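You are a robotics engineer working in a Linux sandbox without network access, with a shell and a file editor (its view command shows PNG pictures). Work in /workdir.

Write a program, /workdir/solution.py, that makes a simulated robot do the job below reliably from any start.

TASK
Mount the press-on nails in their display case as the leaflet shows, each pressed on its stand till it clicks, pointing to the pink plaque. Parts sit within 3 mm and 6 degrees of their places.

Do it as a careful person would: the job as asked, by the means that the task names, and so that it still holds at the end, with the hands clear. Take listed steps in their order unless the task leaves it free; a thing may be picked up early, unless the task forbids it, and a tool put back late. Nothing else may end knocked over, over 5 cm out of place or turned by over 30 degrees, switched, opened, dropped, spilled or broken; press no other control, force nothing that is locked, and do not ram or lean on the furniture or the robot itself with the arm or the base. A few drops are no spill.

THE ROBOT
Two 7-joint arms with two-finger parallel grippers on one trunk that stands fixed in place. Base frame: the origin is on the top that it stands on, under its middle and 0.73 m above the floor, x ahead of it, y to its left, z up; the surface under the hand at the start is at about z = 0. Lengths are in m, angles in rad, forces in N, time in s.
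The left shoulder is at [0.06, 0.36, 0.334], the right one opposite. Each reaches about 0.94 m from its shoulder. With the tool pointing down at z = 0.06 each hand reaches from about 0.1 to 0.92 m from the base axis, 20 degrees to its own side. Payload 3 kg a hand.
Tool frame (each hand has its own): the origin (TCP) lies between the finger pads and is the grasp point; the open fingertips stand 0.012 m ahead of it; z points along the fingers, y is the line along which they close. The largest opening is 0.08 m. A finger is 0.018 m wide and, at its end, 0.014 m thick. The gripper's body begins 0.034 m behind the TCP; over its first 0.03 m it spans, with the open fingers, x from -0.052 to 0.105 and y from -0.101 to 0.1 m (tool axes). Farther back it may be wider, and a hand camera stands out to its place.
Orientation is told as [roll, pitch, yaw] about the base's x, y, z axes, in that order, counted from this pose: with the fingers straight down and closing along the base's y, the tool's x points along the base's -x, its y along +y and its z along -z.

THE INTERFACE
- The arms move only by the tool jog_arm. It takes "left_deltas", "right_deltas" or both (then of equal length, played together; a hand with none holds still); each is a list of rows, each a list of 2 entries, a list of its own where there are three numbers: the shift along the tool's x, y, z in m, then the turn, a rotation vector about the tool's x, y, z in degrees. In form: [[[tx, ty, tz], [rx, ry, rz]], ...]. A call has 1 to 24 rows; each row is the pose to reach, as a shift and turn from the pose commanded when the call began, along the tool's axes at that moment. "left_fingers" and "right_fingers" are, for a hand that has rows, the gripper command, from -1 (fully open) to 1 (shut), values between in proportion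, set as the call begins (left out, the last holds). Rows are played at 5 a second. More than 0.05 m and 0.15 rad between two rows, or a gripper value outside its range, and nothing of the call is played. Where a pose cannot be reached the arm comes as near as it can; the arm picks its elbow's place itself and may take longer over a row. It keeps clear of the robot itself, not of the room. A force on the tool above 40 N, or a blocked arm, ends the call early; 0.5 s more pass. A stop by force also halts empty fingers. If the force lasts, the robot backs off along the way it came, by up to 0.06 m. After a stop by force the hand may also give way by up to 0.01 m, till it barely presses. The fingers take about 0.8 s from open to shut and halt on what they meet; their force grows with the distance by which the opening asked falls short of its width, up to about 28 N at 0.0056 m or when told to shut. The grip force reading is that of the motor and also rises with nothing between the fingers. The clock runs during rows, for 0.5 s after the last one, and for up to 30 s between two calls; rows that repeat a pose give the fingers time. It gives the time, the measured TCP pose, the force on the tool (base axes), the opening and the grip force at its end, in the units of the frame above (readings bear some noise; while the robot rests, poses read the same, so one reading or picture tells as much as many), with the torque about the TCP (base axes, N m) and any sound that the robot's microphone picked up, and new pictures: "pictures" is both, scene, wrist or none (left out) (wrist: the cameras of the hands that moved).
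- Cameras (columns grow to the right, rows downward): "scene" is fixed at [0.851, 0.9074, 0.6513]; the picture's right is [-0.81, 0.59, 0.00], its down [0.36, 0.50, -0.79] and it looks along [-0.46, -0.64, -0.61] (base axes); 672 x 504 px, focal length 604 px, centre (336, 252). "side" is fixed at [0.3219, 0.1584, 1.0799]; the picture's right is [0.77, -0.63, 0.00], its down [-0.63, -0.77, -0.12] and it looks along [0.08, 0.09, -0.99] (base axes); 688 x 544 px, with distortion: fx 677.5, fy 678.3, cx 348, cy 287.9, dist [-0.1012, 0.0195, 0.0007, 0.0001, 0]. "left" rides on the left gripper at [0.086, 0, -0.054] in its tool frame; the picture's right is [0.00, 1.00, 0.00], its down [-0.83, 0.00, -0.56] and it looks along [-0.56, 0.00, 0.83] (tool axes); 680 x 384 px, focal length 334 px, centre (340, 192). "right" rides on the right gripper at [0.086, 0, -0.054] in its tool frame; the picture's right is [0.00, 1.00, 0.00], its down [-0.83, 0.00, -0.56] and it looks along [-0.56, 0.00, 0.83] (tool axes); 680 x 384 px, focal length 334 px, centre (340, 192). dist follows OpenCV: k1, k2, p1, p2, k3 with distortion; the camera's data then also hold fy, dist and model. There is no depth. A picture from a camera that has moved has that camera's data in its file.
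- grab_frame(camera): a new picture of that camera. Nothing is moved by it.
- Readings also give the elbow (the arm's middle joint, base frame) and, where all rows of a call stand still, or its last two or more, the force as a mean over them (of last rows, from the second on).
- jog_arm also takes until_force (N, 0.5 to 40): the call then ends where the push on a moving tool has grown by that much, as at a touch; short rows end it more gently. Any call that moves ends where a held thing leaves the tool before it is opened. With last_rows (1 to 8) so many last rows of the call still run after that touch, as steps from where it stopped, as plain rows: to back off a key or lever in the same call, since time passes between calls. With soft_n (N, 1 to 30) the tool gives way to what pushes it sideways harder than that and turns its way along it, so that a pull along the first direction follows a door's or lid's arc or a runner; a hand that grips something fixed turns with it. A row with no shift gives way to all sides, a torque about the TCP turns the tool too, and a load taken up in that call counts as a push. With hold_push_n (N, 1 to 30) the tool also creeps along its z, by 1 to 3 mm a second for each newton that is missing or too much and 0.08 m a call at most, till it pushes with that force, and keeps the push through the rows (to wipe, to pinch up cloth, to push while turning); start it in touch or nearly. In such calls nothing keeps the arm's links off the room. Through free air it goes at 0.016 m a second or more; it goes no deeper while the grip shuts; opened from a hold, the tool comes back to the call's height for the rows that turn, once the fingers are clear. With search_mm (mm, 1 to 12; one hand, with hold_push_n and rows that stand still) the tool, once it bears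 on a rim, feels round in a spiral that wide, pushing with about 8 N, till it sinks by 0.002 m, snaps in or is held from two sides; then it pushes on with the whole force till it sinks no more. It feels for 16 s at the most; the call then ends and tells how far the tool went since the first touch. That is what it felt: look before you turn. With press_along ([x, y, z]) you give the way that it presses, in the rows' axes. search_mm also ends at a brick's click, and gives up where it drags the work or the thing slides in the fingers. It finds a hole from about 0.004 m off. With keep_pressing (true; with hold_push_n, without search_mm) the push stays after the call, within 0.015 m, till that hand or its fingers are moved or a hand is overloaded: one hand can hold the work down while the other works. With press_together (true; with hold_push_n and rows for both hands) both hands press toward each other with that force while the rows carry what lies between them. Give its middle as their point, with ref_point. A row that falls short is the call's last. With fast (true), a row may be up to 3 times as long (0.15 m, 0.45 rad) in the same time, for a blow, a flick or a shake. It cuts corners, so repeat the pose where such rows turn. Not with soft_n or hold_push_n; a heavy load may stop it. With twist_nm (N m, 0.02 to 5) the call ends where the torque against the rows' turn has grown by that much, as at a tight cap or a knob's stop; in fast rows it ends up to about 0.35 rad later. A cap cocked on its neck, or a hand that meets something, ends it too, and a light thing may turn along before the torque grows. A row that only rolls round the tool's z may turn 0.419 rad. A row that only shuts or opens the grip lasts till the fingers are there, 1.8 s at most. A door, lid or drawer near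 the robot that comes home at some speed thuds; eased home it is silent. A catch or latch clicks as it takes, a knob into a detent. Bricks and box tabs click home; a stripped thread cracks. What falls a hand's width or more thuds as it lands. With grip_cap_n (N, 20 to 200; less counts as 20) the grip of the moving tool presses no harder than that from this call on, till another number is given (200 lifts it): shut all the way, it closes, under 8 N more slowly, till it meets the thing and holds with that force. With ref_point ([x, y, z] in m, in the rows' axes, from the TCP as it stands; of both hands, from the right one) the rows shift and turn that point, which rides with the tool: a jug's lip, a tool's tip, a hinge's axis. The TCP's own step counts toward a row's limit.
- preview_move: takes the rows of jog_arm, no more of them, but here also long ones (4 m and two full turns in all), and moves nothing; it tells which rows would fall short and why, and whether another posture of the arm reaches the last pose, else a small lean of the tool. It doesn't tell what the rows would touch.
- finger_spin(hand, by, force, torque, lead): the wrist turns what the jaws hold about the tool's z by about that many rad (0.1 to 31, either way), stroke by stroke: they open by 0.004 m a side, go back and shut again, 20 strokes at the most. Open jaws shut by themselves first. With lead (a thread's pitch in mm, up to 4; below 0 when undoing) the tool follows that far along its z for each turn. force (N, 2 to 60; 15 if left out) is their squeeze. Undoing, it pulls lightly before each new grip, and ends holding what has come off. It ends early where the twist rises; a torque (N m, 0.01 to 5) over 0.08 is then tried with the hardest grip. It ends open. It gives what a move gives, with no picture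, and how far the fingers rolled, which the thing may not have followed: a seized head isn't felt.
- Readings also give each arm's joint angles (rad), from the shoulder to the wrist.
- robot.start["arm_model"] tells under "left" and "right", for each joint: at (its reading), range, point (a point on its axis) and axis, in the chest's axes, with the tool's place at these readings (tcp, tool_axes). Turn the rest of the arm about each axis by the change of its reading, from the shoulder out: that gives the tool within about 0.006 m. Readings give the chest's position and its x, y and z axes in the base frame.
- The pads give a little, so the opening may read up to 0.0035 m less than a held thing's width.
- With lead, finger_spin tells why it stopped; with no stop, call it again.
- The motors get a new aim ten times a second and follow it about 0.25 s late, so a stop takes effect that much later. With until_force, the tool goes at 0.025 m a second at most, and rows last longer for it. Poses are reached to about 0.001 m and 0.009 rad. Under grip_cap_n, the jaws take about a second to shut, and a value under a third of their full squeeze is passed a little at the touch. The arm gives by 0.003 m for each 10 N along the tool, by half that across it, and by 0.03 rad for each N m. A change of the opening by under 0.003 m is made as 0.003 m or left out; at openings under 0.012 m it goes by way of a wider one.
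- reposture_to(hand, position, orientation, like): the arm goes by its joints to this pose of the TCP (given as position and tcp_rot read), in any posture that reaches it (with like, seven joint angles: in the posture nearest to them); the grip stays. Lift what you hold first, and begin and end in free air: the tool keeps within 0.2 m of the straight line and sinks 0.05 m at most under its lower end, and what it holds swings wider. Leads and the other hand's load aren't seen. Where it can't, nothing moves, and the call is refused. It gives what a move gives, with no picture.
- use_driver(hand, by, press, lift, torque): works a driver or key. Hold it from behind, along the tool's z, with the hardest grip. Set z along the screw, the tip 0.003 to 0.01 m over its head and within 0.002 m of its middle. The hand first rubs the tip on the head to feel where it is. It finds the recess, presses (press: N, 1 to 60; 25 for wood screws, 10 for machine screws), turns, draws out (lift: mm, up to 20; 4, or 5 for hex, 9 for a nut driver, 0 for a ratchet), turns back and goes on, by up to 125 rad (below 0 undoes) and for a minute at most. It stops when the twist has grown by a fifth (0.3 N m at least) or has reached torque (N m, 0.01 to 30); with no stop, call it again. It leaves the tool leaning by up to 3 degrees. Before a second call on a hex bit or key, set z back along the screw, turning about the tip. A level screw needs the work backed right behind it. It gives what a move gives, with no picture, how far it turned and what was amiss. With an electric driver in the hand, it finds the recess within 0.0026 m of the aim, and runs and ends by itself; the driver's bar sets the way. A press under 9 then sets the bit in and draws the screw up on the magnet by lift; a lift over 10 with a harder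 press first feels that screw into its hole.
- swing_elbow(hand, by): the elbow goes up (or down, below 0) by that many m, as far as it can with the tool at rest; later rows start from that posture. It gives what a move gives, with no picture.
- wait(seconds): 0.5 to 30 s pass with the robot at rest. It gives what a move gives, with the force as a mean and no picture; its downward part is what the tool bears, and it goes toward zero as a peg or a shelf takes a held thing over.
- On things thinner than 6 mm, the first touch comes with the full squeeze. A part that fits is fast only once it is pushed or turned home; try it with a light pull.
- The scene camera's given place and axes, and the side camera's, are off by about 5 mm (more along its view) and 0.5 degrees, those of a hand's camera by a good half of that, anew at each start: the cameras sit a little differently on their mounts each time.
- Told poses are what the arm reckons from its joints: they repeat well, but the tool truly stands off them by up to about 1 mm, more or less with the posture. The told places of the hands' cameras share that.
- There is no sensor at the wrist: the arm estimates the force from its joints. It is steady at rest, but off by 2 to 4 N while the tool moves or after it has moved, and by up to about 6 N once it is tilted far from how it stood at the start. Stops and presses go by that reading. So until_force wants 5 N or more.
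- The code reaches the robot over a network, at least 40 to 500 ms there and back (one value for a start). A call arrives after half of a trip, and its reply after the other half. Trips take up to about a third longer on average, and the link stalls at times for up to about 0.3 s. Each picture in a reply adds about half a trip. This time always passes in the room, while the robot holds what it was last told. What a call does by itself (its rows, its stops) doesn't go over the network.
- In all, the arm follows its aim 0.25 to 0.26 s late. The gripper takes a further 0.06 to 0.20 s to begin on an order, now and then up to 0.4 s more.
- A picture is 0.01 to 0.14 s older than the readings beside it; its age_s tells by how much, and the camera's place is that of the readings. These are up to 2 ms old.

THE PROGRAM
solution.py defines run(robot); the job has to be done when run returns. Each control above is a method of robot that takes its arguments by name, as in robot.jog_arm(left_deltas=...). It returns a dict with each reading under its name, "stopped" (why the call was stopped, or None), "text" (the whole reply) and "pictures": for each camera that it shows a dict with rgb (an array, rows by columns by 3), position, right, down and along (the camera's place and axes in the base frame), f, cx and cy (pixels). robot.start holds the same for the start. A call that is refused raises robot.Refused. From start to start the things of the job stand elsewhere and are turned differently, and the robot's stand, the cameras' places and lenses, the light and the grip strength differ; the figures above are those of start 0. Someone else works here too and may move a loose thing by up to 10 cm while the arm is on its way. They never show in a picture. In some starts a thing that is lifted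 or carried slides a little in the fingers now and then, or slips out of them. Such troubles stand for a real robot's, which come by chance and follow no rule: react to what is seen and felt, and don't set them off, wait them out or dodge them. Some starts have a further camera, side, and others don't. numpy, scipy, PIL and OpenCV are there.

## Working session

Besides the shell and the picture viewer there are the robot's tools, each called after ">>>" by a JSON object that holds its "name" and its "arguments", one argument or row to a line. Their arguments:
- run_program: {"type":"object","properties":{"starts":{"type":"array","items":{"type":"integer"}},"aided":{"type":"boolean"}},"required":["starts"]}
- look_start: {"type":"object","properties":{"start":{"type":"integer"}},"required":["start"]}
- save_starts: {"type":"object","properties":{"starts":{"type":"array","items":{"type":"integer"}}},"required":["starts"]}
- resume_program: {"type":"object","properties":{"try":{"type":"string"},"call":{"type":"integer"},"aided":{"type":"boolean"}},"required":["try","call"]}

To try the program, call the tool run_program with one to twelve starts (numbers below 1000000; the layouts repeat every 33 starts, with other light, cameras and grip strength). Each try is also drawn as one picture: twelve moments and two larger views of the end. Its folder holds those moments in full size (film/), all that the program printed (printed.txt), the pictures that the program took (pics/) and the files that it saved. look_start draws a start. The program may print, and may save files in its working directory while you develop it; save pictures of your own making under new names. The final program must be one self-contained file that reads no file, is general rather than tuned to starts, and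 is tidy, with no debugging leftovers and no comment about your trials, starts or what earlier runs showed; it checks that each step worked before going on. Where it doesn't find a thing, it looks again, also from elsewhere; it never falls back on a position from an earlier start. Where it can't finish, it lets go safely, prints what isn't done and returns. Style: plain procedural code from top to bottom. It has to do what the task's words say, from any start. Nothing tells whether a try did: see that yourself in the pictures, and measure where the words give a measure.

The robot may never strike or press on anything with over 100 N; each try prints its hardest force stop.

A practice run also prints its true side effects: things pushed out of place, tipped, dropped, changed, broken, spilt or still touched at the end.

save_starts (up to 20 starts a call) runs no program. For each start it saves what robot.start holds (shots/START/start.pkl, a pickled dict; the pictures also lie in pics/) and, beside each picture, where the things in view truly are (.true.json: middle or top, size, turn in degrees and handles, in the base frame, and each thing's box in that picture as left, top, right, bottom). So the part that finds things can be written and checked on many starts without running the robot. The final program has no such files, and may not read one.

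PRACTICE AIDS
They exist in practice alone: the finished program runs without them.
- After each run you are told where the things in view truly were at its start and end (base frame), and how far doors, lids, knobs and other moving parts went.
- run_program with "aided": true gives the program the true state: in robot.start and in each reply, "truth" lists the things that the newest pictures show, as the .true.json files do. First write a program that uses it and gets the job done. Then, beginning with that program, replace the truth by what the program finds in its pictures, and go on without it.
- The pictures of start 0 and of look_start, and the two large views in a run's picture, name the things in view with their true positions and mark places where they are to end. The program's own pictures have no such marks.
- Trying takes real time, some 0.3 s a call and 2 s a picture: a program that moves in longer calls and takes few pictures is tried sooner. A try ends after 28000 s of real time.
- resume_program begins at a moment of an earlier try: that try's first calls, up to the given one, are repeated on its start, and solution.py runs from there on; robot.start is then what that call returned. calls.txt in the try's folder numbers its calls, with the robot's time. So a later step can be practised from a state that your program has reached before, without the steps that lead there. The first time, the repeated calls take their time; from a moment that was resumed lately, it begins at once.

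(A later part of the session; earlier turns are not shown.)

>>> {"name": "run_program", "arguments": {
  "starts": [22,55,88,121,154,187],
  "aided": true
}}

```text
start 22: the program ran to its end; ended at 194 s after 131 calls; force stops 4, the hardest at 499 N; side effects: none; picture: runs/017_start22/film.png
truly, at the start (base frame, m): nail display base middle [0.283, -0.225, 0.011], turned 139.0 degrees; nail stand middle [0.128, -0.172, 0.023], turned -17.0 degrees; nail stand middle [0.273, -0.362, 0.023], turned -130.0 degrees; nail stand middle [0.461, -0.381, 0.023], turned 53.0 degrees; nail stand middle [0.03, -0.142, 0.023], turned -7.0 degrees; nail stand middle [0.223, -0.047, 0.023], turned -143.0 degrees; clear cover middle [0.385, -0.078, 0.034], turned -167.0 degrees; red nail tip middle [0.577, -0.267, 0.03], turned -42.0 degrees; blue nail tip middle [0.563, -0.376, 0.03], turned -42.0 degrees; white nail tip middle [0.506, -0.319, 0.03], turned 138.0 degrees; purple nail tip middle [0.612, -0.294, 0.03], turned 138.0 degrees; green nail tip middle [0.533, -0.349, 0.031], turned -42.0 degrees; leaflet middle [0.617, 0.026, 0.133], turned -44.0 degrees; nail drying block middle [0.568, -0.31, 0.016], turned -42.0 degrees
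truly, at the end (base frame, m): nail display base middle [0.283, -0.225, 0.011], turned 139.0 degrees; nail stand middle [0.128, -0.172, 0.023], turned -17.0 degrees; nail stand middle [0.273, -0.362, 0.023], turned -130.0 degrees; nail stand middle [0.459, -0.481, 0.007], turned -20.0 degrees; nail stand middle [0.03, -0.142, 0.023], turned -7.0 degrees; nail stand middle [0.223, -0.047, 0.023], turned -143.0 degrees; clear cover middle [0.385, -0.078, 0.034], turned -167.0 degrees; red nail tip middle [0.481, -0.441, 0.003], turned 78.0 degrees; blue nail tip middle [0.488, -0.477, 0.003], turned -53.0 degrees; white nail tip middle [0.492, -0.493, 0.003], turned 125.0 degrees; purple nail tip middle [0.476, -0.512, 0.003], turned -93.0 degrees; green nail tip middle [0.511, -0.508, 0.003], turned 142.0 degrees; leaflet middle [0.617, 0.026, 0.133], turned -44.0 degrees; nail drying block middle [0.568, -0.31, 0.016], turned -42.0 degrees
stand 15.2 [0, -1, 5] t1 w11.0 []
stand 35.8 [0, -1, 5] t0 w11.0 []
stand 55.0 [0, 0, 5] t0 w11.0 [(3, "[1, -96, 118] t95 w0.0['stopped in row 2 (right hand): the held thing left the tool;']"), (4, '[1, 0, 121] t103 w0.0'), (5, '[-99, 49, 141] t103 w0.0'), (6, '[1, -99, 121] t103 w0.0'), (7, '[1, -99, 41] t103 w0.0')]
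nudged 0 -0.13
red 78.1 [0, -1, 2] t1 w15.3 []
  laid 1
nudged 1 0.08
blue 105.4 [0, 0, 0] t2 w12.6 []
  laid 3
nudged 0 -0.21
white 131.3 [0, -1, 0] t4 w13.4 []
  laid 17
nudged 0 0.02
purple 157.6 [0, 0, 1] t2 w12.3 []
  laid 6
nudged 1 -0.03
green 184.9 [1, 0, -1] t1 w11.6 []
  laid 180

start 55: the program ran to its end; ended at 179 s after 147 calls; force stops 5, the hardest at 194 N; side effects: none; picture: runs/017_start55/film.png
truly, at the start (base frame, m): nail display base middle [0.283, -0.225, 0.011], turned 139.0 degrees; nail stand middle [0.128, -0.172, 0.023], turned -17.0 degrees; nail stand middle [0.273, -0.362, 0.023], turned -130.0 degrees; nail stand middle [0.461, -0.381, 0.023], turned 53.0 degrees; nail stand middle [0.03, -0.142, 0.023], turned -7.0 degrees; nail stand middle [0.223, -0.047, 0.023], turned -143.0 degrees; clear cover middle [0.385, -0.078, 0.034], turned -167.0 degrees; red nail tip middle [0.577, -0.267, 0.03], turned -42.0 degrees; blue nail tip middle [0.563, -0.376, 0.03], turned -42.0 degrees; white nail tip middle [0.506, -0.319, 0.03], turned 138.0 degrees; purple nail tip middle [0.612, -0.294, 0.03], turned 138.0 degrees; green nail tip middle [0.533, -0.349, 0.031], turned -42.0 degrees; leaflet middle [0.617, 0.026, 0.133], turned -44.0 degrees; nail drying block middle [0.568, -0.31, 0.016], turned -42.0 degrees
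truly, at the end (base frame, m): nail display base middle [0.283, -0.225, 0.011], turned 139.0 degrees; nail stand middle [0.128, -0.172, 0.023], turned -17.0 degrees; nail stand middle [0.273, -0.362, 0.023], turned -130.0 degrees; nail stand middle [0.461, -0.38, 0.023], turned 54.0 degrees; nail stand middle [0.03, -0.142, 0.023], turned -7.0 degrees; nail stand middle [0.223, -0.047, 0.023], turned -143.0 degrees; clear cover middle [0.385, -0.078, 0.034], turned -167.0 degrees; red nail tip middle [0.531, -0.462, 0.003], turned -57.0 degrees; blue nail tip middle [0.531, -0.469, 0.006], turned -98.0 degrees; white nail tip middle [0.508, -0.505, 0.003], turned 88.0 degrees; purple nail tip middle [0.499, -0.499, 0.006], turned 138.0 degrees; green nail tip middle [0.502, -0.5, 0.01], turned -30.0 degrees; leaflet middle [0.617, 0.026, 0.133], turned -44.0 degrees; nail drying block middle [0.568, -0.31, 0.016], turned -42.0 degrees
stand 13.2 [-1, 0, 5] t0 w11.2 []
stand 30.8 [0, 0, 5] t0 w11.2 []
stand 46.9 [0, 0, 5] t0 w11.2 []
stand 61.5 [0, 0, 5] t0 w11.2 []
nudged 1 -0.12
red 79.9 [1, 0, 0] t1 w15.5 []
  laid 1
nudged 0 0.15
blue 101.0 [-1, 0, 1] t1 w13.0 []
  laid 30
nudged 0 -0.04
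white 123.2 [-1, 1, 1] t1 w13.7 []
  laid 23
nudged 0 -0.27
purple 145.5 [0, 0, -1] t1 w13.0 []
  laid 6
nudged 4 -0.3
green 172.3 [-1, 0, -1] t2 w11.9 []
  laid 13

start 88: the program ran to its end; ended at 185 s after 153 calls; force stops 3, the hardest at 88 N; side effects: none; picture: runs/017_start88/film.png
truly, at the start (base frame, m): nail display base middle [0.283, -0.225, 0.011], turned 139.0 degrees; nail stand middle [0.128, -0.172, 0.023], turned -17.0 degrees; nail stand middle [0.273, -0.362, 0.023], turned -130.0 degrees; nail stand middle [0.461, -0.381, 0.023], turned 53.0 degrees; nail stand middle [0.03, -0.142, 0.023], turned -7.0 degrees; nail stand middle [0.223, -0.047, 0.023], turned -143.0 degrees; clear cover middle [0.385, -0.078, 0.034], turned -167.0 degrees; red nail tip middle [0.577, -0.267, 0.03], turned -42.0 degrees; blue nail tip middle [0.563, -0.376, 0.03], turned -42.0 degrees; white nail tip middle [0.506, -0.319, 0.03], turned 138.0 degrees; purple nail tip middle [0.612, -0.294, 0.03], turned 138.0 degrees; green nail tip middle [0.533, -0.349, 0.031], turned -42.0 degrees; leaflet middle [0.617, 0.026, 0.133], turned -44.0 degrees; nail drying block middle [0.568, -0.31, 0.016], turned -42.0 degrees
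truly, at the end (base frame, m): nail display base middle [0.283, -0.225, 0.011], turned 139.0 degrees; nail stand middle [0.128, -0.172, 0.023], turned -17.0 degrees; nail stand middle [0.273, -0.362, 0.023], turned -130.0 degrees; nail stand middle [0.461, -0.384, 0.023], turned 55.0 degrees; nail stand middle [0.03, -0.142, 0.023], turned -7.0 degrees; nail stand middle [0.223, -0.047, 0.023], turned -143.0 degrees; clear cover middle [0.385, -0.078, 0.034], turned -167.0 degrees; red nail tip middle [0.947, -0.613, 0.003], turned -31.0 degrees; blue nail tip middle [0.835, -0.582, 0.003], turned -123.0 degrees; white nail tip middle [0.569, -0.755, 0.003], turned 102.0 degrees; purple nail tip middle [0.497, -0.503, 0.003], turned -49.0 degrees; green nail tip middle [0.496, -0.496, 0.004], turned -55.0 degrees; nail drying block middle [0.568, -0.31, 0.016], turned -42.0 degrees; leaflet middle [0.617, 0.026, 0.133], turned -44.0 degrees
stand 13.8 [-1, 0, 5] t1 w11.1 [(5, '[-1, 0, 4] t0 w11.1')]
stand 30.9 [0, -1, 5] t0 w11.1 [(6, '[0, -1, 5] t0 w11.1')]
stand 47.4 [0, -1, 5] t0 w11.1 []
stand 62.7 [1, 0, 5] t0 w11.1 []
nudged 1 0.23
red 82.5 [0, 0, 0] t3 w15.5 []
  laid 1
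nudged 0 -0.28
blue 103.7 [-1, -1, 0] t9 w12.6 []
  laid 29
nudged 10 0.26
white 134.1 [-1, -1, 0] t12 w13.4 []
  laid 44
nudged 0 0.07
purple 157.1 [-1, -1, 0] t2 w12.6 []
  laid 13
nudged 0 0.13
green 178.7 [-1, 0, -2] t19 w11.6 []
  laid 5

start 121: the program ran to its end; ended at 204 s after 145 calls; force stops 4, the hardest at 192 N; side effects: none; picture: runs/017_start121/film.png
truly, at the start (base frame, m): nail display base middle [0.283, -0.225, 0.011], turned 139.0 degrees; nail stand middle [0.128, -0.172, 0.023], turned -17.0 degrees; nail stand middle [0.273, -0.362, 0.023], turned -130.0 degrees; nail stand middle [0.461, -0.381, 0.023], turned 53.0 degrees; nail stand middle [0.03, -0.142, 0.023], turned -7.0 degrees; nail stand middle [0.223, -0.047, 0.023], turned -143.0 degrees; clear cover middle [0.385, -0.078, 0.034], turned -167.0 degrees; red nail tip middle [0.577, -0.267, 0.03], turned -42.0 degrees; blue nail tip middle [0.563, -0.376, 0.03], turned -42.0 degrees; white nail tip middle [0.506, -0.32, 0.03], turned 138.0 degrees; purple nail tip middle [0.612, -0.294, 0.03], turned 138.0 degrees; green nail tip middle [0.533, -0.349, 0.031], turned -42.0 degrees; leaflet middle [0.617, 0.026, 0.133], turned -44.0 degrees; nail drying block middle [0.568, -0.31, 0.016], turned -42.0 degrees
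truly, at the end (base frame, m): nail display base middle [0.283, -0.225, 0.011], turned 139.0 degrees; nail stand middle [0.128, -0.172, 0.023], turned -17.0 degrees; nail stand middle [0.273, -0.362, 0.023], turned -130.0 degrees; nail stand middle [0.461, -0.382, 0.023], turned 54.0 degrees; nail stand middle [0.03, -0.142, 0.023], turned -7.0 degrees; nail stand middle [0.223, -0.047, 0.023], turned -143.0 degrees; clear cover middle [0.385, -0.078, 0.034], turned -167.0 degrees; red nail tip middle [0.506, -0.506, 0.003], turned -64.0 degrees; blue nail tip middle [0.497, -0.507, 0.006], turned -47.0 degrees; white nail tip middle [0.503, -0.496, 0.007], turned 137.0 degrees; purple nail tip middle [0.487, -0.486, 0.003], turned -40.0 degrees; green nail tip middle [0.501, -0.5, 0.013], turned -44.0 degrees; leaflet middle [0.617, 0.026, 0.133], turned -44.0 degrees; nail drying block middle [0.568, -0.31, 0.016], turned -42.0 degrees
stand 15.6 [0, 1, 5] t0 w11.0 []
stand 34.6 [0, 0, 6] t0 w11.0 []
stand 54.7 [0, 0, 4] t0 w11.0 []
stand 74.0 [-1, 0, 5] t0 w11.0 []
nudged 1 0.0
red 96.3 [1, 1, 1] t1 w15.4 []
  laid 1
nudged 2 0.06
blue 122.9 [2, 0, 2] t1 w12.5 []
  laid 29
nudged 0 0.02
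white 146.4 [0, 0, 1] t2 w13.6 []
  laid 10
nudged 0 0.24
purple 171.8 [0, 1, 0] t11 w12.8 [(7, '[0, 1, -1] t12 w13.0')]
  laid 180
nudged 0 -0.13
green 196.3 [-1, 1, 0] t2 w11.9 []
  laid 15

start 154: the program ran to its end; ended at 216 s after 177 calls; force stops 4, the hardest at 229 N; side effects: none; picture: runs/017_start154/film.png
truly, at the start (base frame, m): nail display base middle [0.283, -0.225, 0.011], turned 139.0 degrees; nail stand middle [0.128, -0.172, 0.023], turned -17.0 degrees; nail stand middle [0.273, -0.362, 0.023], turned -130.0 degrees; nail stand middle [0.461, -0.381, 0.023], turned 53.0 degrees; nail stand middle [0.03, -0.142, 0.023], turned -7.0 degrees; nail stand middle [0.223, -0.047, 0.023], turned -143.0 degrees; clear cover middle [0.385, -0.078, 0.034], turned -167.0 degrees; red nail tip middle [0.577, -0.267, 0.03], turned -42.0 degrees; blue nail tip middle [0.563, -0.376, 0.03], turned -42.0 degrees; white nail tip middle [0.506, -0.319, 0.03], turned 138.0 degrees; purple nail tip middle [0.612, -0.294, 0.03], turned 138.0 degrees; green nail tip middle [0.533, -0.349, 0.031], turned -42.0 degrees; leaflet middle [0.617, 0.026, 0.133], turned -44.0 degrees; nail drying block middle [0.568, -0.31, 0.016], turned -42.0 degrees
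truly, at the end (base frame, m): nail display base middle [0.283, -0.225, 0.011], turned 139.0 degrees; nail stand middle [0.128, -0.172, 0.023], turned -17.0 degrees; nail stand middle [0.273, -0.362, 0.023], turned -130.0 degrees; nail stand middle [0.461, -0.381, 0.023], turned 54.0 degrees; nail stand middle [0.03, -0.142, 0.023], turned -7.0 degrees; nail stand middle [0.223, -0.047, 0.023], turned -143.0 degrees; clear cover middle [0.385, -0.078, 0.034], turned -167.0 degrees; red nail tip middle [0.485, -0.486, 0.003], turned -58.0 degrees; blue nail tip middle [0.519, -0.51, 0.003], turned -40.0 degrees; white nail tip middle [0.515, -0.512, 0.006], turned 140.0 degrees; purple nail tip middle [0.491, -0.515, 0.003], turned 157.0 degrees; green nail tip middle [0.493, -0.496, 0.004], turned 121.0 degrees; leaflet middle [0.617, 0.026, 0.133], turned -44.0 degrees; nail drying block middle [0.568, -0.31, 0.016], turned -42.0 degrees
stand 14.3 [0, 1, 5] t0 w11.1 []
stand 33.0 [0, 1, 5] t0 w11.1 []
stand 50.3 [-1, 0, 4] t0 w11.1 []
stand 67.7 [0, 1, 5] t0 w11.1 []
nudged 2 0.11
red 91.5 [1, 0, 0] t5 w15.6 []
  laid 1
nudged 1 -0.1
blue 114.0 [0, 1, 0] t6 w12.9 []
  laid 1
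nudged 2 0.03
white 138.4 [-2, 1, -1] t3 w14.1 []
  laid 20
nudged 14 0.84
purple 175.1 [0, 0, -1] t6 w13.5 []
  laid 1
nudged 14 -0.6
green 209.1 [0, 0, 0] t5 w12.0 []
  laid 159

start 187: the program ran to its end; ended at 185 s after 142 calls; force stops 3, the hardest at 153 N; side effects: nail purple is still touched; picture: runs/017_start187/film.png
truly, at the start (base frame, m): nail display base middle [0.283, -0.225, 0.011], turned 139.0 degrees; nail stand middle [0.128, -0.172, 0.023], turned -17.0 degrees; nail stand middle [0.273, -0.362, 0.023], turned -130.0 degrees; nail stand middle [0.461, -0.381, 0.023], turned 53.0 degrees; nail stand middle [0.03, -0.142, 0.023], turned -7.0 degrees; nail stand middle [0.223, -0.047, 0.023], turned -143.0 degrees; clear cover middle [0.385, -0.078, 0.034], turned -167.0 degrees; red nail tip middle [0.577, -0.267, 0.03], turned -42.0 degrees; blue nail tip middle [0.563, -0.376, 0.03], turned -42.0 degrees; white nail tip middle [0.506, -0.319, 0.03], turned 138.0 degrees; purple nail tip middle [0.612, -0.294, 0.03], turned 138.0 degrees; green nail tip middle [0.533, -0.349, 0.031], turned -42.0 degrees; leaflet middle [0.617, 0.026, 0.133], turned -44.0 degrees; nail drying block middle [0.568, -0.31, 0.016], turned -42.0 degrees
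truly, at the end (base frame, m): nail display base middle [0.283, -0.225, 0.011], turned 139.0 degrees; nail stand middle [0.128, -0.172, 0.023], turned -17.0 degrees; nail stand middle [0.273, -0.362, 0.023], turned -130.0 degrees; nail stand middle [0.461, -0.383, 0.023], turned 54.0 degrees; nail stand middle [0.03, -0.142, 0.023], turned -7.0 degrees; nail stand middle [0.223, -0.047, 0.023], turned -143.0 degrees; clear cover middle [0.385, -0.078, 0.034], turned -167.0 degrees; red nail tip middle [0.763, -0.313, 0.003], turned -68.0 degrees; blue nail tip middle [0.545, -0.518, 0.003], turned 169.0 degrees; white nail tip middle [0.501, -0.503, 0.003], turned -39.0 degrees; purple nail tip middle [0.494, -0.489, 0.121], turned 149.0 degrees; green nail tip middle [0.502, -0.498, 0.034], turned -25.0 degrees; nail drying block middle [0.538, -0.463, 0.02], turned -42.0 degrees; leaflet middle [0.617, 0.026, 0.133], turned -44.0 degrees
stand 15.0 [0, 0, 5] t0 w10.9 []
stand 32.8 [-1, 0, 4] t0 w10.9 []
stand 50.2 [0, 0, 5] t0 w10.9 []
stand 67.3 [0, 0, 5] t0 w10.9 []
nudged 0 0.06
red 85.3 [1, 0, 1] t1 w15.4 []
  laid 1
nudged 0 -0.08
blue 107.7 [-1, 0, 0] t2 w12.6 []
  laid 8
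nudged 0 0.24
white 127.6 [0, 0, 0] t1 w13.4 []
  laid 12
nudged 0 0.01
purple 153.1 [-1, 0, 0] t0 w12.6 [(4, '[-1, -1, -1] t1 w12.6'), (5, '[-1, -1, -1] t0 w12.6')]
  laid 76
nudged 0 -0.14
green 176.8 [-1, 0, 3] t69 w7.6 []
  laid 75
```

```bash
cd /workdir && ls && cat dev/kin.py && cat dev/lib1.py && cat dev/lay.py && cat dev/ortho.py
```

```text
dev
pics
runs
shots
solution.py
start0
import numpy as np, math
from scipy.spatial.transform import Rotation as Rot
SIGN={'left':1,'right':-1}
LO=np.array([-2.86234,-1.72788,-2.86234,0.10472,-2.86234,-0.57596,-3.64774]); HI=np.array([2.86234,1.72788,2.86234,3.03687,2.86234,3.12414,2.07694])
def turn(axis,a):
    c,s=np.cos(a),np.sin(a); M=np.zeros(np.shape(a)+(3,3)); i,j=(axis+1)%3,(axis+2)%3
    M[...,axis,axis]=1; M[...,i,i]=c; M[...,j,j]=c; M[...,j,i]=s; M[...,i,j]=-s
    return M
def frames(hand,q):
    """origins and axes of links 1..7; the last is the tool's"""
    q=np.asarray(q,float); m=-SIGN[hand]
    R1=turn(2,m*q[...,0]); R2=R1@turn(1,q[...,1]); R3=R2@turn(2,m*q[...,2]); R4=R3@turn(1,q[...,3])
    R5=R4@turn(2,m*q[...,4]); R6=R5@turn(1,q[...,5]); R7=R6@turn(2,m*q[...,6])
    S=np.array([0.06,0.36*SIGN[hand],0.334])+0*R1[...,0]
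    E=S+R3@np.array([0.0825,0,0.316]); W=E+R4@np.array([-0.0825,0,0.384])
    T=W+R6@np.array([-0.088,0,0.2072])
    return [(S,R1),(S,R2),(E,R3),(E,R4),(W,R5),(W,R6),(T,R7)]
if __name__=='__main__':
    import pickle
    for s in (0,2,9):
        st=pickle.load(open(f'/workdir/shots/{s}/start.pkl','rb'))
        for h in SIGN:
            m=st['arm_model'][h]; f=frames(h,m['at'])
            print(np.round(f[6][0]-st[h+'_position'],4),np.round(f[2][0]-st[h+'_elbow'],4),np.round(f[6][1].T-m['tool_axes'],3).max())
import numpy as np, cv2, pickle, math
from scipy.spatial.transform import Rotation as Rot
R0=np.diag([-1.,1,-1])
S={}
def rot_of(rpy): return Rot.from_euler('xyz',rpy).as_matrix()@R0
def down(yaw,tilt=0.): return Rot.from_euler('z',yaw).as_matrix()@Rot.from_euler('y',-tilt).as_matrix()@R0
def pose(h): return np.array(S['r'][h+'_position']), rot_of(S['r'][h+'_tcp_rot'])
def init(robot):
    S['r']=dict(robot.start); S['cmd']={h:pose(h) for h in('left','right')}
def note(r):
    S['r']={**S['r'],**r}; return r
def show(tag,h):
    r=S['r']; extra=[l for l in r['text'].split('\n') if not l.startswith(('left','right','chest','time','stops so'))]
    print(tag,r['time'],r[h+'_position'],r[h+'_tcp_rot'],'F',r[h+'_wrist_force'],'w',r[h+'_width'],r[h+'_grasp_force'],extra)
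def goto(robot,h,p,R,fingers=None,pics=None,step=0.045,hold=0,**kw):
    while True:
        p0,Rc=S['cmd'][h]
        d=Rc.T@(np.array(p)-p0); rv=Rot.from_matrix(Rc.T@R).as_rotvec()
        n=max(1,int(math.ceil(max(np.linalg.norm(d)/step,np.linalg.norm(rv)/0.14))))
        rows=[[list(map(float,d*k/n)),list(map(float,np.degrees(rv)*k/n))] for k in range(1,n+1)]
        rows+=[rows[-1]]*hold
        a={h+'_deltas':rows[:24]}
        if fingers is not None: a[h+'_fingers']=fingers
        if pics and len(rows)<=24: a['pictures']=pics
        r=note(robot.jog_arm(**a,**kw))
        l=rows[:24][-1]
        S['cmd'][h]=(p0+Rc@np.array(l[0]),Rc@Rot.from_rotvec(np.radians(l[1])).as_matrix())
        if r['stopped'] or 'commanded pose is now' in r['text']: S['cmd'][h]=pose(h)
        if len(rows)<=24 or r['stopped']: return r
def settle(robot,h,p,R,n=2):
    for i in range(n):
        pm,Rm=pose(h); pc,Rc=S['cmd'][h]
        goto(robot,h,pc+np.array(p)-pm,R@Rm.T@Rc)
        pm,Rm=pose(h); print('  settle',np.round((pm-p)*1000,1),np.round(Rot.from_matrix(Rm@R.T).as_rotvec(),4))
def grip(robot,h,w,**kw):
    return goto(robot,h,*S['cmd'][h],fingers=float(np.clip(1-w/0.04,-1,1)),**kw)
def snap(robot,h,name):
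    r=robot.grab_frame(camera=h)
    pickle.dump((r,S['r']),open(name+'.pkl','wb'))
    return r
CAM=np.array([.086,0,-.054]); ALONG=np.array([-.56,0,.8285])
def look(robot,h,target,R,dist,name,fingers=None):
    p=np.array(target)-R@(CAM+ALONG*dist)
    r=goto(robot,h,p,R,fingers=fingers)
    return snap(robot,h,name)
def tru(r,name):
    return [(t['centre'],t['yaw'],t['tilt']) for t in r.get('truth',[]) if name in t['name']]
def lateral(img):
    """quick: red nail centre column minus finger centre column"""
    im=img.astype(float)
    red=im[...,0]-np.maximum(im[...,1],im[...,2])*1.6
    m=(red>8)[280:380,290:390]
    w=m.sum(1); rows=np.where(w>=w.max()-2)[0]
    cs=[]
    for r in rows:
        x=np.where(m[r])[0]; cs.append((x.min()+x.max())/2+290)
    g=im.mean(2)
    best=min((np.abs(np.interp(c+np.arange(45,85),np.arange(680),g[305:335].mean(0))-np.interp(c-np.arange(45,85),np.arange(680),g[305:335].mean(0))).mean(),c) for c in np.arange(320,360,.1))
    return np.mean(cs),best[1]
def nudge(robot,h,p,axis,tol=0.00015):
    for i in range(15):
        e=(p-pose(h)[0])@axis
        if abs(e)<tol: break
        pc,Rc=S['cmd'][h]
        goto(robot,h,pc+axis*e*0.6,Rc)
    print('nudged',i,round(e*1e3,2))
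def lateral(img,col,r0=280):
    im=cv2.GaussianBlur(img.astype(np.float32),(0,0),0.7); R,G,B=im[...,0],im[...,1],im[...,2]
    sc={'red':R-1.6*np.maximum(G,B)-8,'blue':B-1.3*R-3,'green':G-1.3*R-2,'purple':B-1.5*G-3,'white':B-0.8*np.percentile(B[300:350,315:350],70)}[col]
    m=(sc>0)[r0:384,296:368]
    w=np.array([np.ptp(np.where(x)[0]) if x.any() else 0 for x in m]); rows=np.where(w>=w.max()-2)[0]
    cs=[]
    for r in rows:
        x=np.where(m[r])[0]; cs.append((x.min()+x.max())/2+296)
    g=im.mean(2)
    best=min((np.abs(np.interp(c+np.arange(45,85),np.arange(680),g[305:335].mean(0))-np.interp(c-np.arange(45,85),np.arange(680),g[305:335].mean(0))).mean(),c) for c in np.arange(320,360,.1))
    return np.mean(cs),best[1]
class Logged:
    def __init__(s,r): s.r=r; s.start=r.start; s.Refused=r.Refused; s.n=0; s.f=open('log.txt','w')
    def __getattr__(s,name):
        def f(**kw):
            s.n+=1
            r=getattr(s.r,name)(**kw)
            a={k:(v if not k.endswith('deltas') else (len(v),np.round(v[-1],4).tolist())) for k,v in kw.items()}
            h='left' if 'left' in str(kw) else 'right'
            extra=[l for l in r['text'].split('\n') if not l.startswith(('left','right','chest','time','stops so'))]
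            print(s.n,name,a,'->',r.get('time'),r.get(h+'_position'),r.get(h+'_tcp_rot'),'F',r.get(h+'_wrist_force'),r.get(h+'_width'),r.get(h+'_joint angles'),extra,[k for k in r if not k.startswith(('left','right','chest','time','text','stopped','truth','pictures'))],file=s.f,flush=True)
            return r
        return f
import pickle, json, glob, numpy as np, cv2
def truth(s):
    th={}
    for f in glob.glob(f'shots/{s}/pics/*.true.json'):
        for t in json.load(open(f))['things']:
            th[(t['name'],tuple(t['centre']))]=t
    return list(th.values())
if __name__=='__main__':
  ims=[]
  for s in range(33):
    st=pickle.load(open(f'shots/{s}/start.pkl','rb'))
    S=230
    im=np.full((330,250,3),255,np.uint8)
    P=lambda x,y:(int((x+0.12)*S),int(165-y*S))
    for y in(.36,-.36): cv2.circle(im,P(.06,y),int(.09*S),(150,150,150),1)
    cv2.circle(im,P(0,0),3,(0,0,0),-1)
    T=truth(s)
    for t in T:
        c=t['centre'];sz=t['size'];a=np.radians(t['yaw'])
        R=np.array([[np.cos(a),-np.sin(a)],[np.sin(a),np.cos(a)]])
        pts=np.array([P(*(np.array(c[:2])+R@np.array([i*sz[0]/2,j*sz[1]/2]))) for i,j in((1,1),(1,-1),(-1,-1),(-1,1))])
        col={'nail stand':(0,150,220),'clear cover':(200,150,0),'nail display base':(0,0,0),'leaflet':(0,160,0)}.get(t['name'],(200,0,200))
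        cv2.polylines(im,[pts],True,col,1)
        if t['name']=='nail display base': cv2.circle(im,P(*(np.array(c[:2])+R@np.array([0,-.035]))),2,(200,0,200),-1)
    for h in('left','right'): cv2.drawMarker(im,P(*st[h+'_position'][:2]),(0,0,255),0,6)
    cv2.putText(im,f"{s} {'side' if 'side' in st['pictures'] else ''}",(5,15),0,.5,(0,0,0))
    cv2.rectangle(im,(0,0),(249,329),(0,0,0))
    ims.append(im)
    print(s,sorted(set(t['name'] for t in T)-{'nail stand','clear cover','nail display base','leaflet','red nail tip','blue nail tip','green nail tip','white nail tip','purple nail tip'}),len(T), {k:p['rgb'].shape for k,p in st['pictures'].items()}, st['pictures']['left']['f'], st['chest position'], st['left_tcp_rot'],st['right_tcp_rot'])
  while len(ims)%8: ims.append(ims[0]*0)
  cv2.imwrite('dev/lay.png',np.vstack([np.hstack(ims[i:i+8]) for i in range(0,len(ims),8)]))
import pickle, numpy as np, cv2
from lay import truth
def project(p,P):
    d=P-p['position']; z=d@p['along']; x=d@p['right']/z; y=d@p['down']/z
    ok=z>0.05
    if 'dist' in p:
        k1,k2,p1,p2,k3=p['dist']; r2=x*x+y*y; ok&=r2<1.0; s=1+k1*r2+k2*r2*r2+k3*r2**3
        x,y=x*s+2*p1*x*y+p2*(r2+2*x*x),y*s+p1*(r2+2*y*y)+2*p2*x*y
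    u=p['cx']+p['f']*x; v=p['cy']+p.get('fy',p['f'])*y
    return np.where(ok,u,-9),np.where(ok,v,-9)
if __name__=='__main__':
  ims=[]
  for s in range(33):
    st=pickle.load(open(f'shots/{s}/start.pkl','rb'))
    sg=np.sign(st['left_position'][1]+st['right_position'][1])
    res=0.005
    X,Y=np.meshgrid(np.arange(-0.3,1.2,res),np.arange(0.9,-0.7,-res))
    P=np.stack([X,Y*sg,0*X],-1)
    cnt=np.zeros(X.shape); seen=np.zeros(X.shape)
    for c,p in st['pictures'].items():
        u,v=project(p,P)
        o=cv2.remap(p['rgb'],u.astype('f'),v.astype('f'),cv2.INTER_LINEAR).astype(float)+1e-3
        lr=np.log(o[...,0]/o[...,1]); lb=np.log(o[...,2]/o[...,1])
        pink=(lr>0.12)&(lb>-0.06)&(lr+lb>0.17)&(o.sum(2)>90)
        cnt+=pink; seen+=o.sum(2)>1
    im=np.zeros(X.shape+(3,),np.uint8); im[seen>0]=80; im[cnt>0]=(200,170,255)
    Q=lambda x,y:(int((x+0.3)/res),int((0.9-y)/res))
    n=np.array([1,-1])/2**.5; t=np.array([1,1])/2**.5
    for d in (0.5,0.6): cv2.line(im,Q(*(n*d-t)),Q(*(n*d+t*2)),(0,255,0))
    for y in(.36,-.36): cv2.circle(im,Q(.06,y),int(.09/res),(255,0,0),1)
    for th in truth(s):
        if th['name']=='leaflet':
            c=th['centre'];sz=th['size'];a=np.radians(th['yaw']); R=np.array([[np.cos(a),-np.sin(a)],[np.sin(a),np.cos(a)]])
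            cv2.polylines(im,[np.array([Q(*((np.array(c[:2])+R@np.array([i*sz[0]/2,j*sz[1]/2]))*[1,sg])) for i,j in((1,1),(1,-1),(-1,-1),(-1,1))])],True,(0,255,255))
    cv2.putText(im,str(s),(5,20),0,.7,(0,255,255)); ims.append(im)
  from tile import tile
  tile(ims,7,'dev/a.png',0.9)
```

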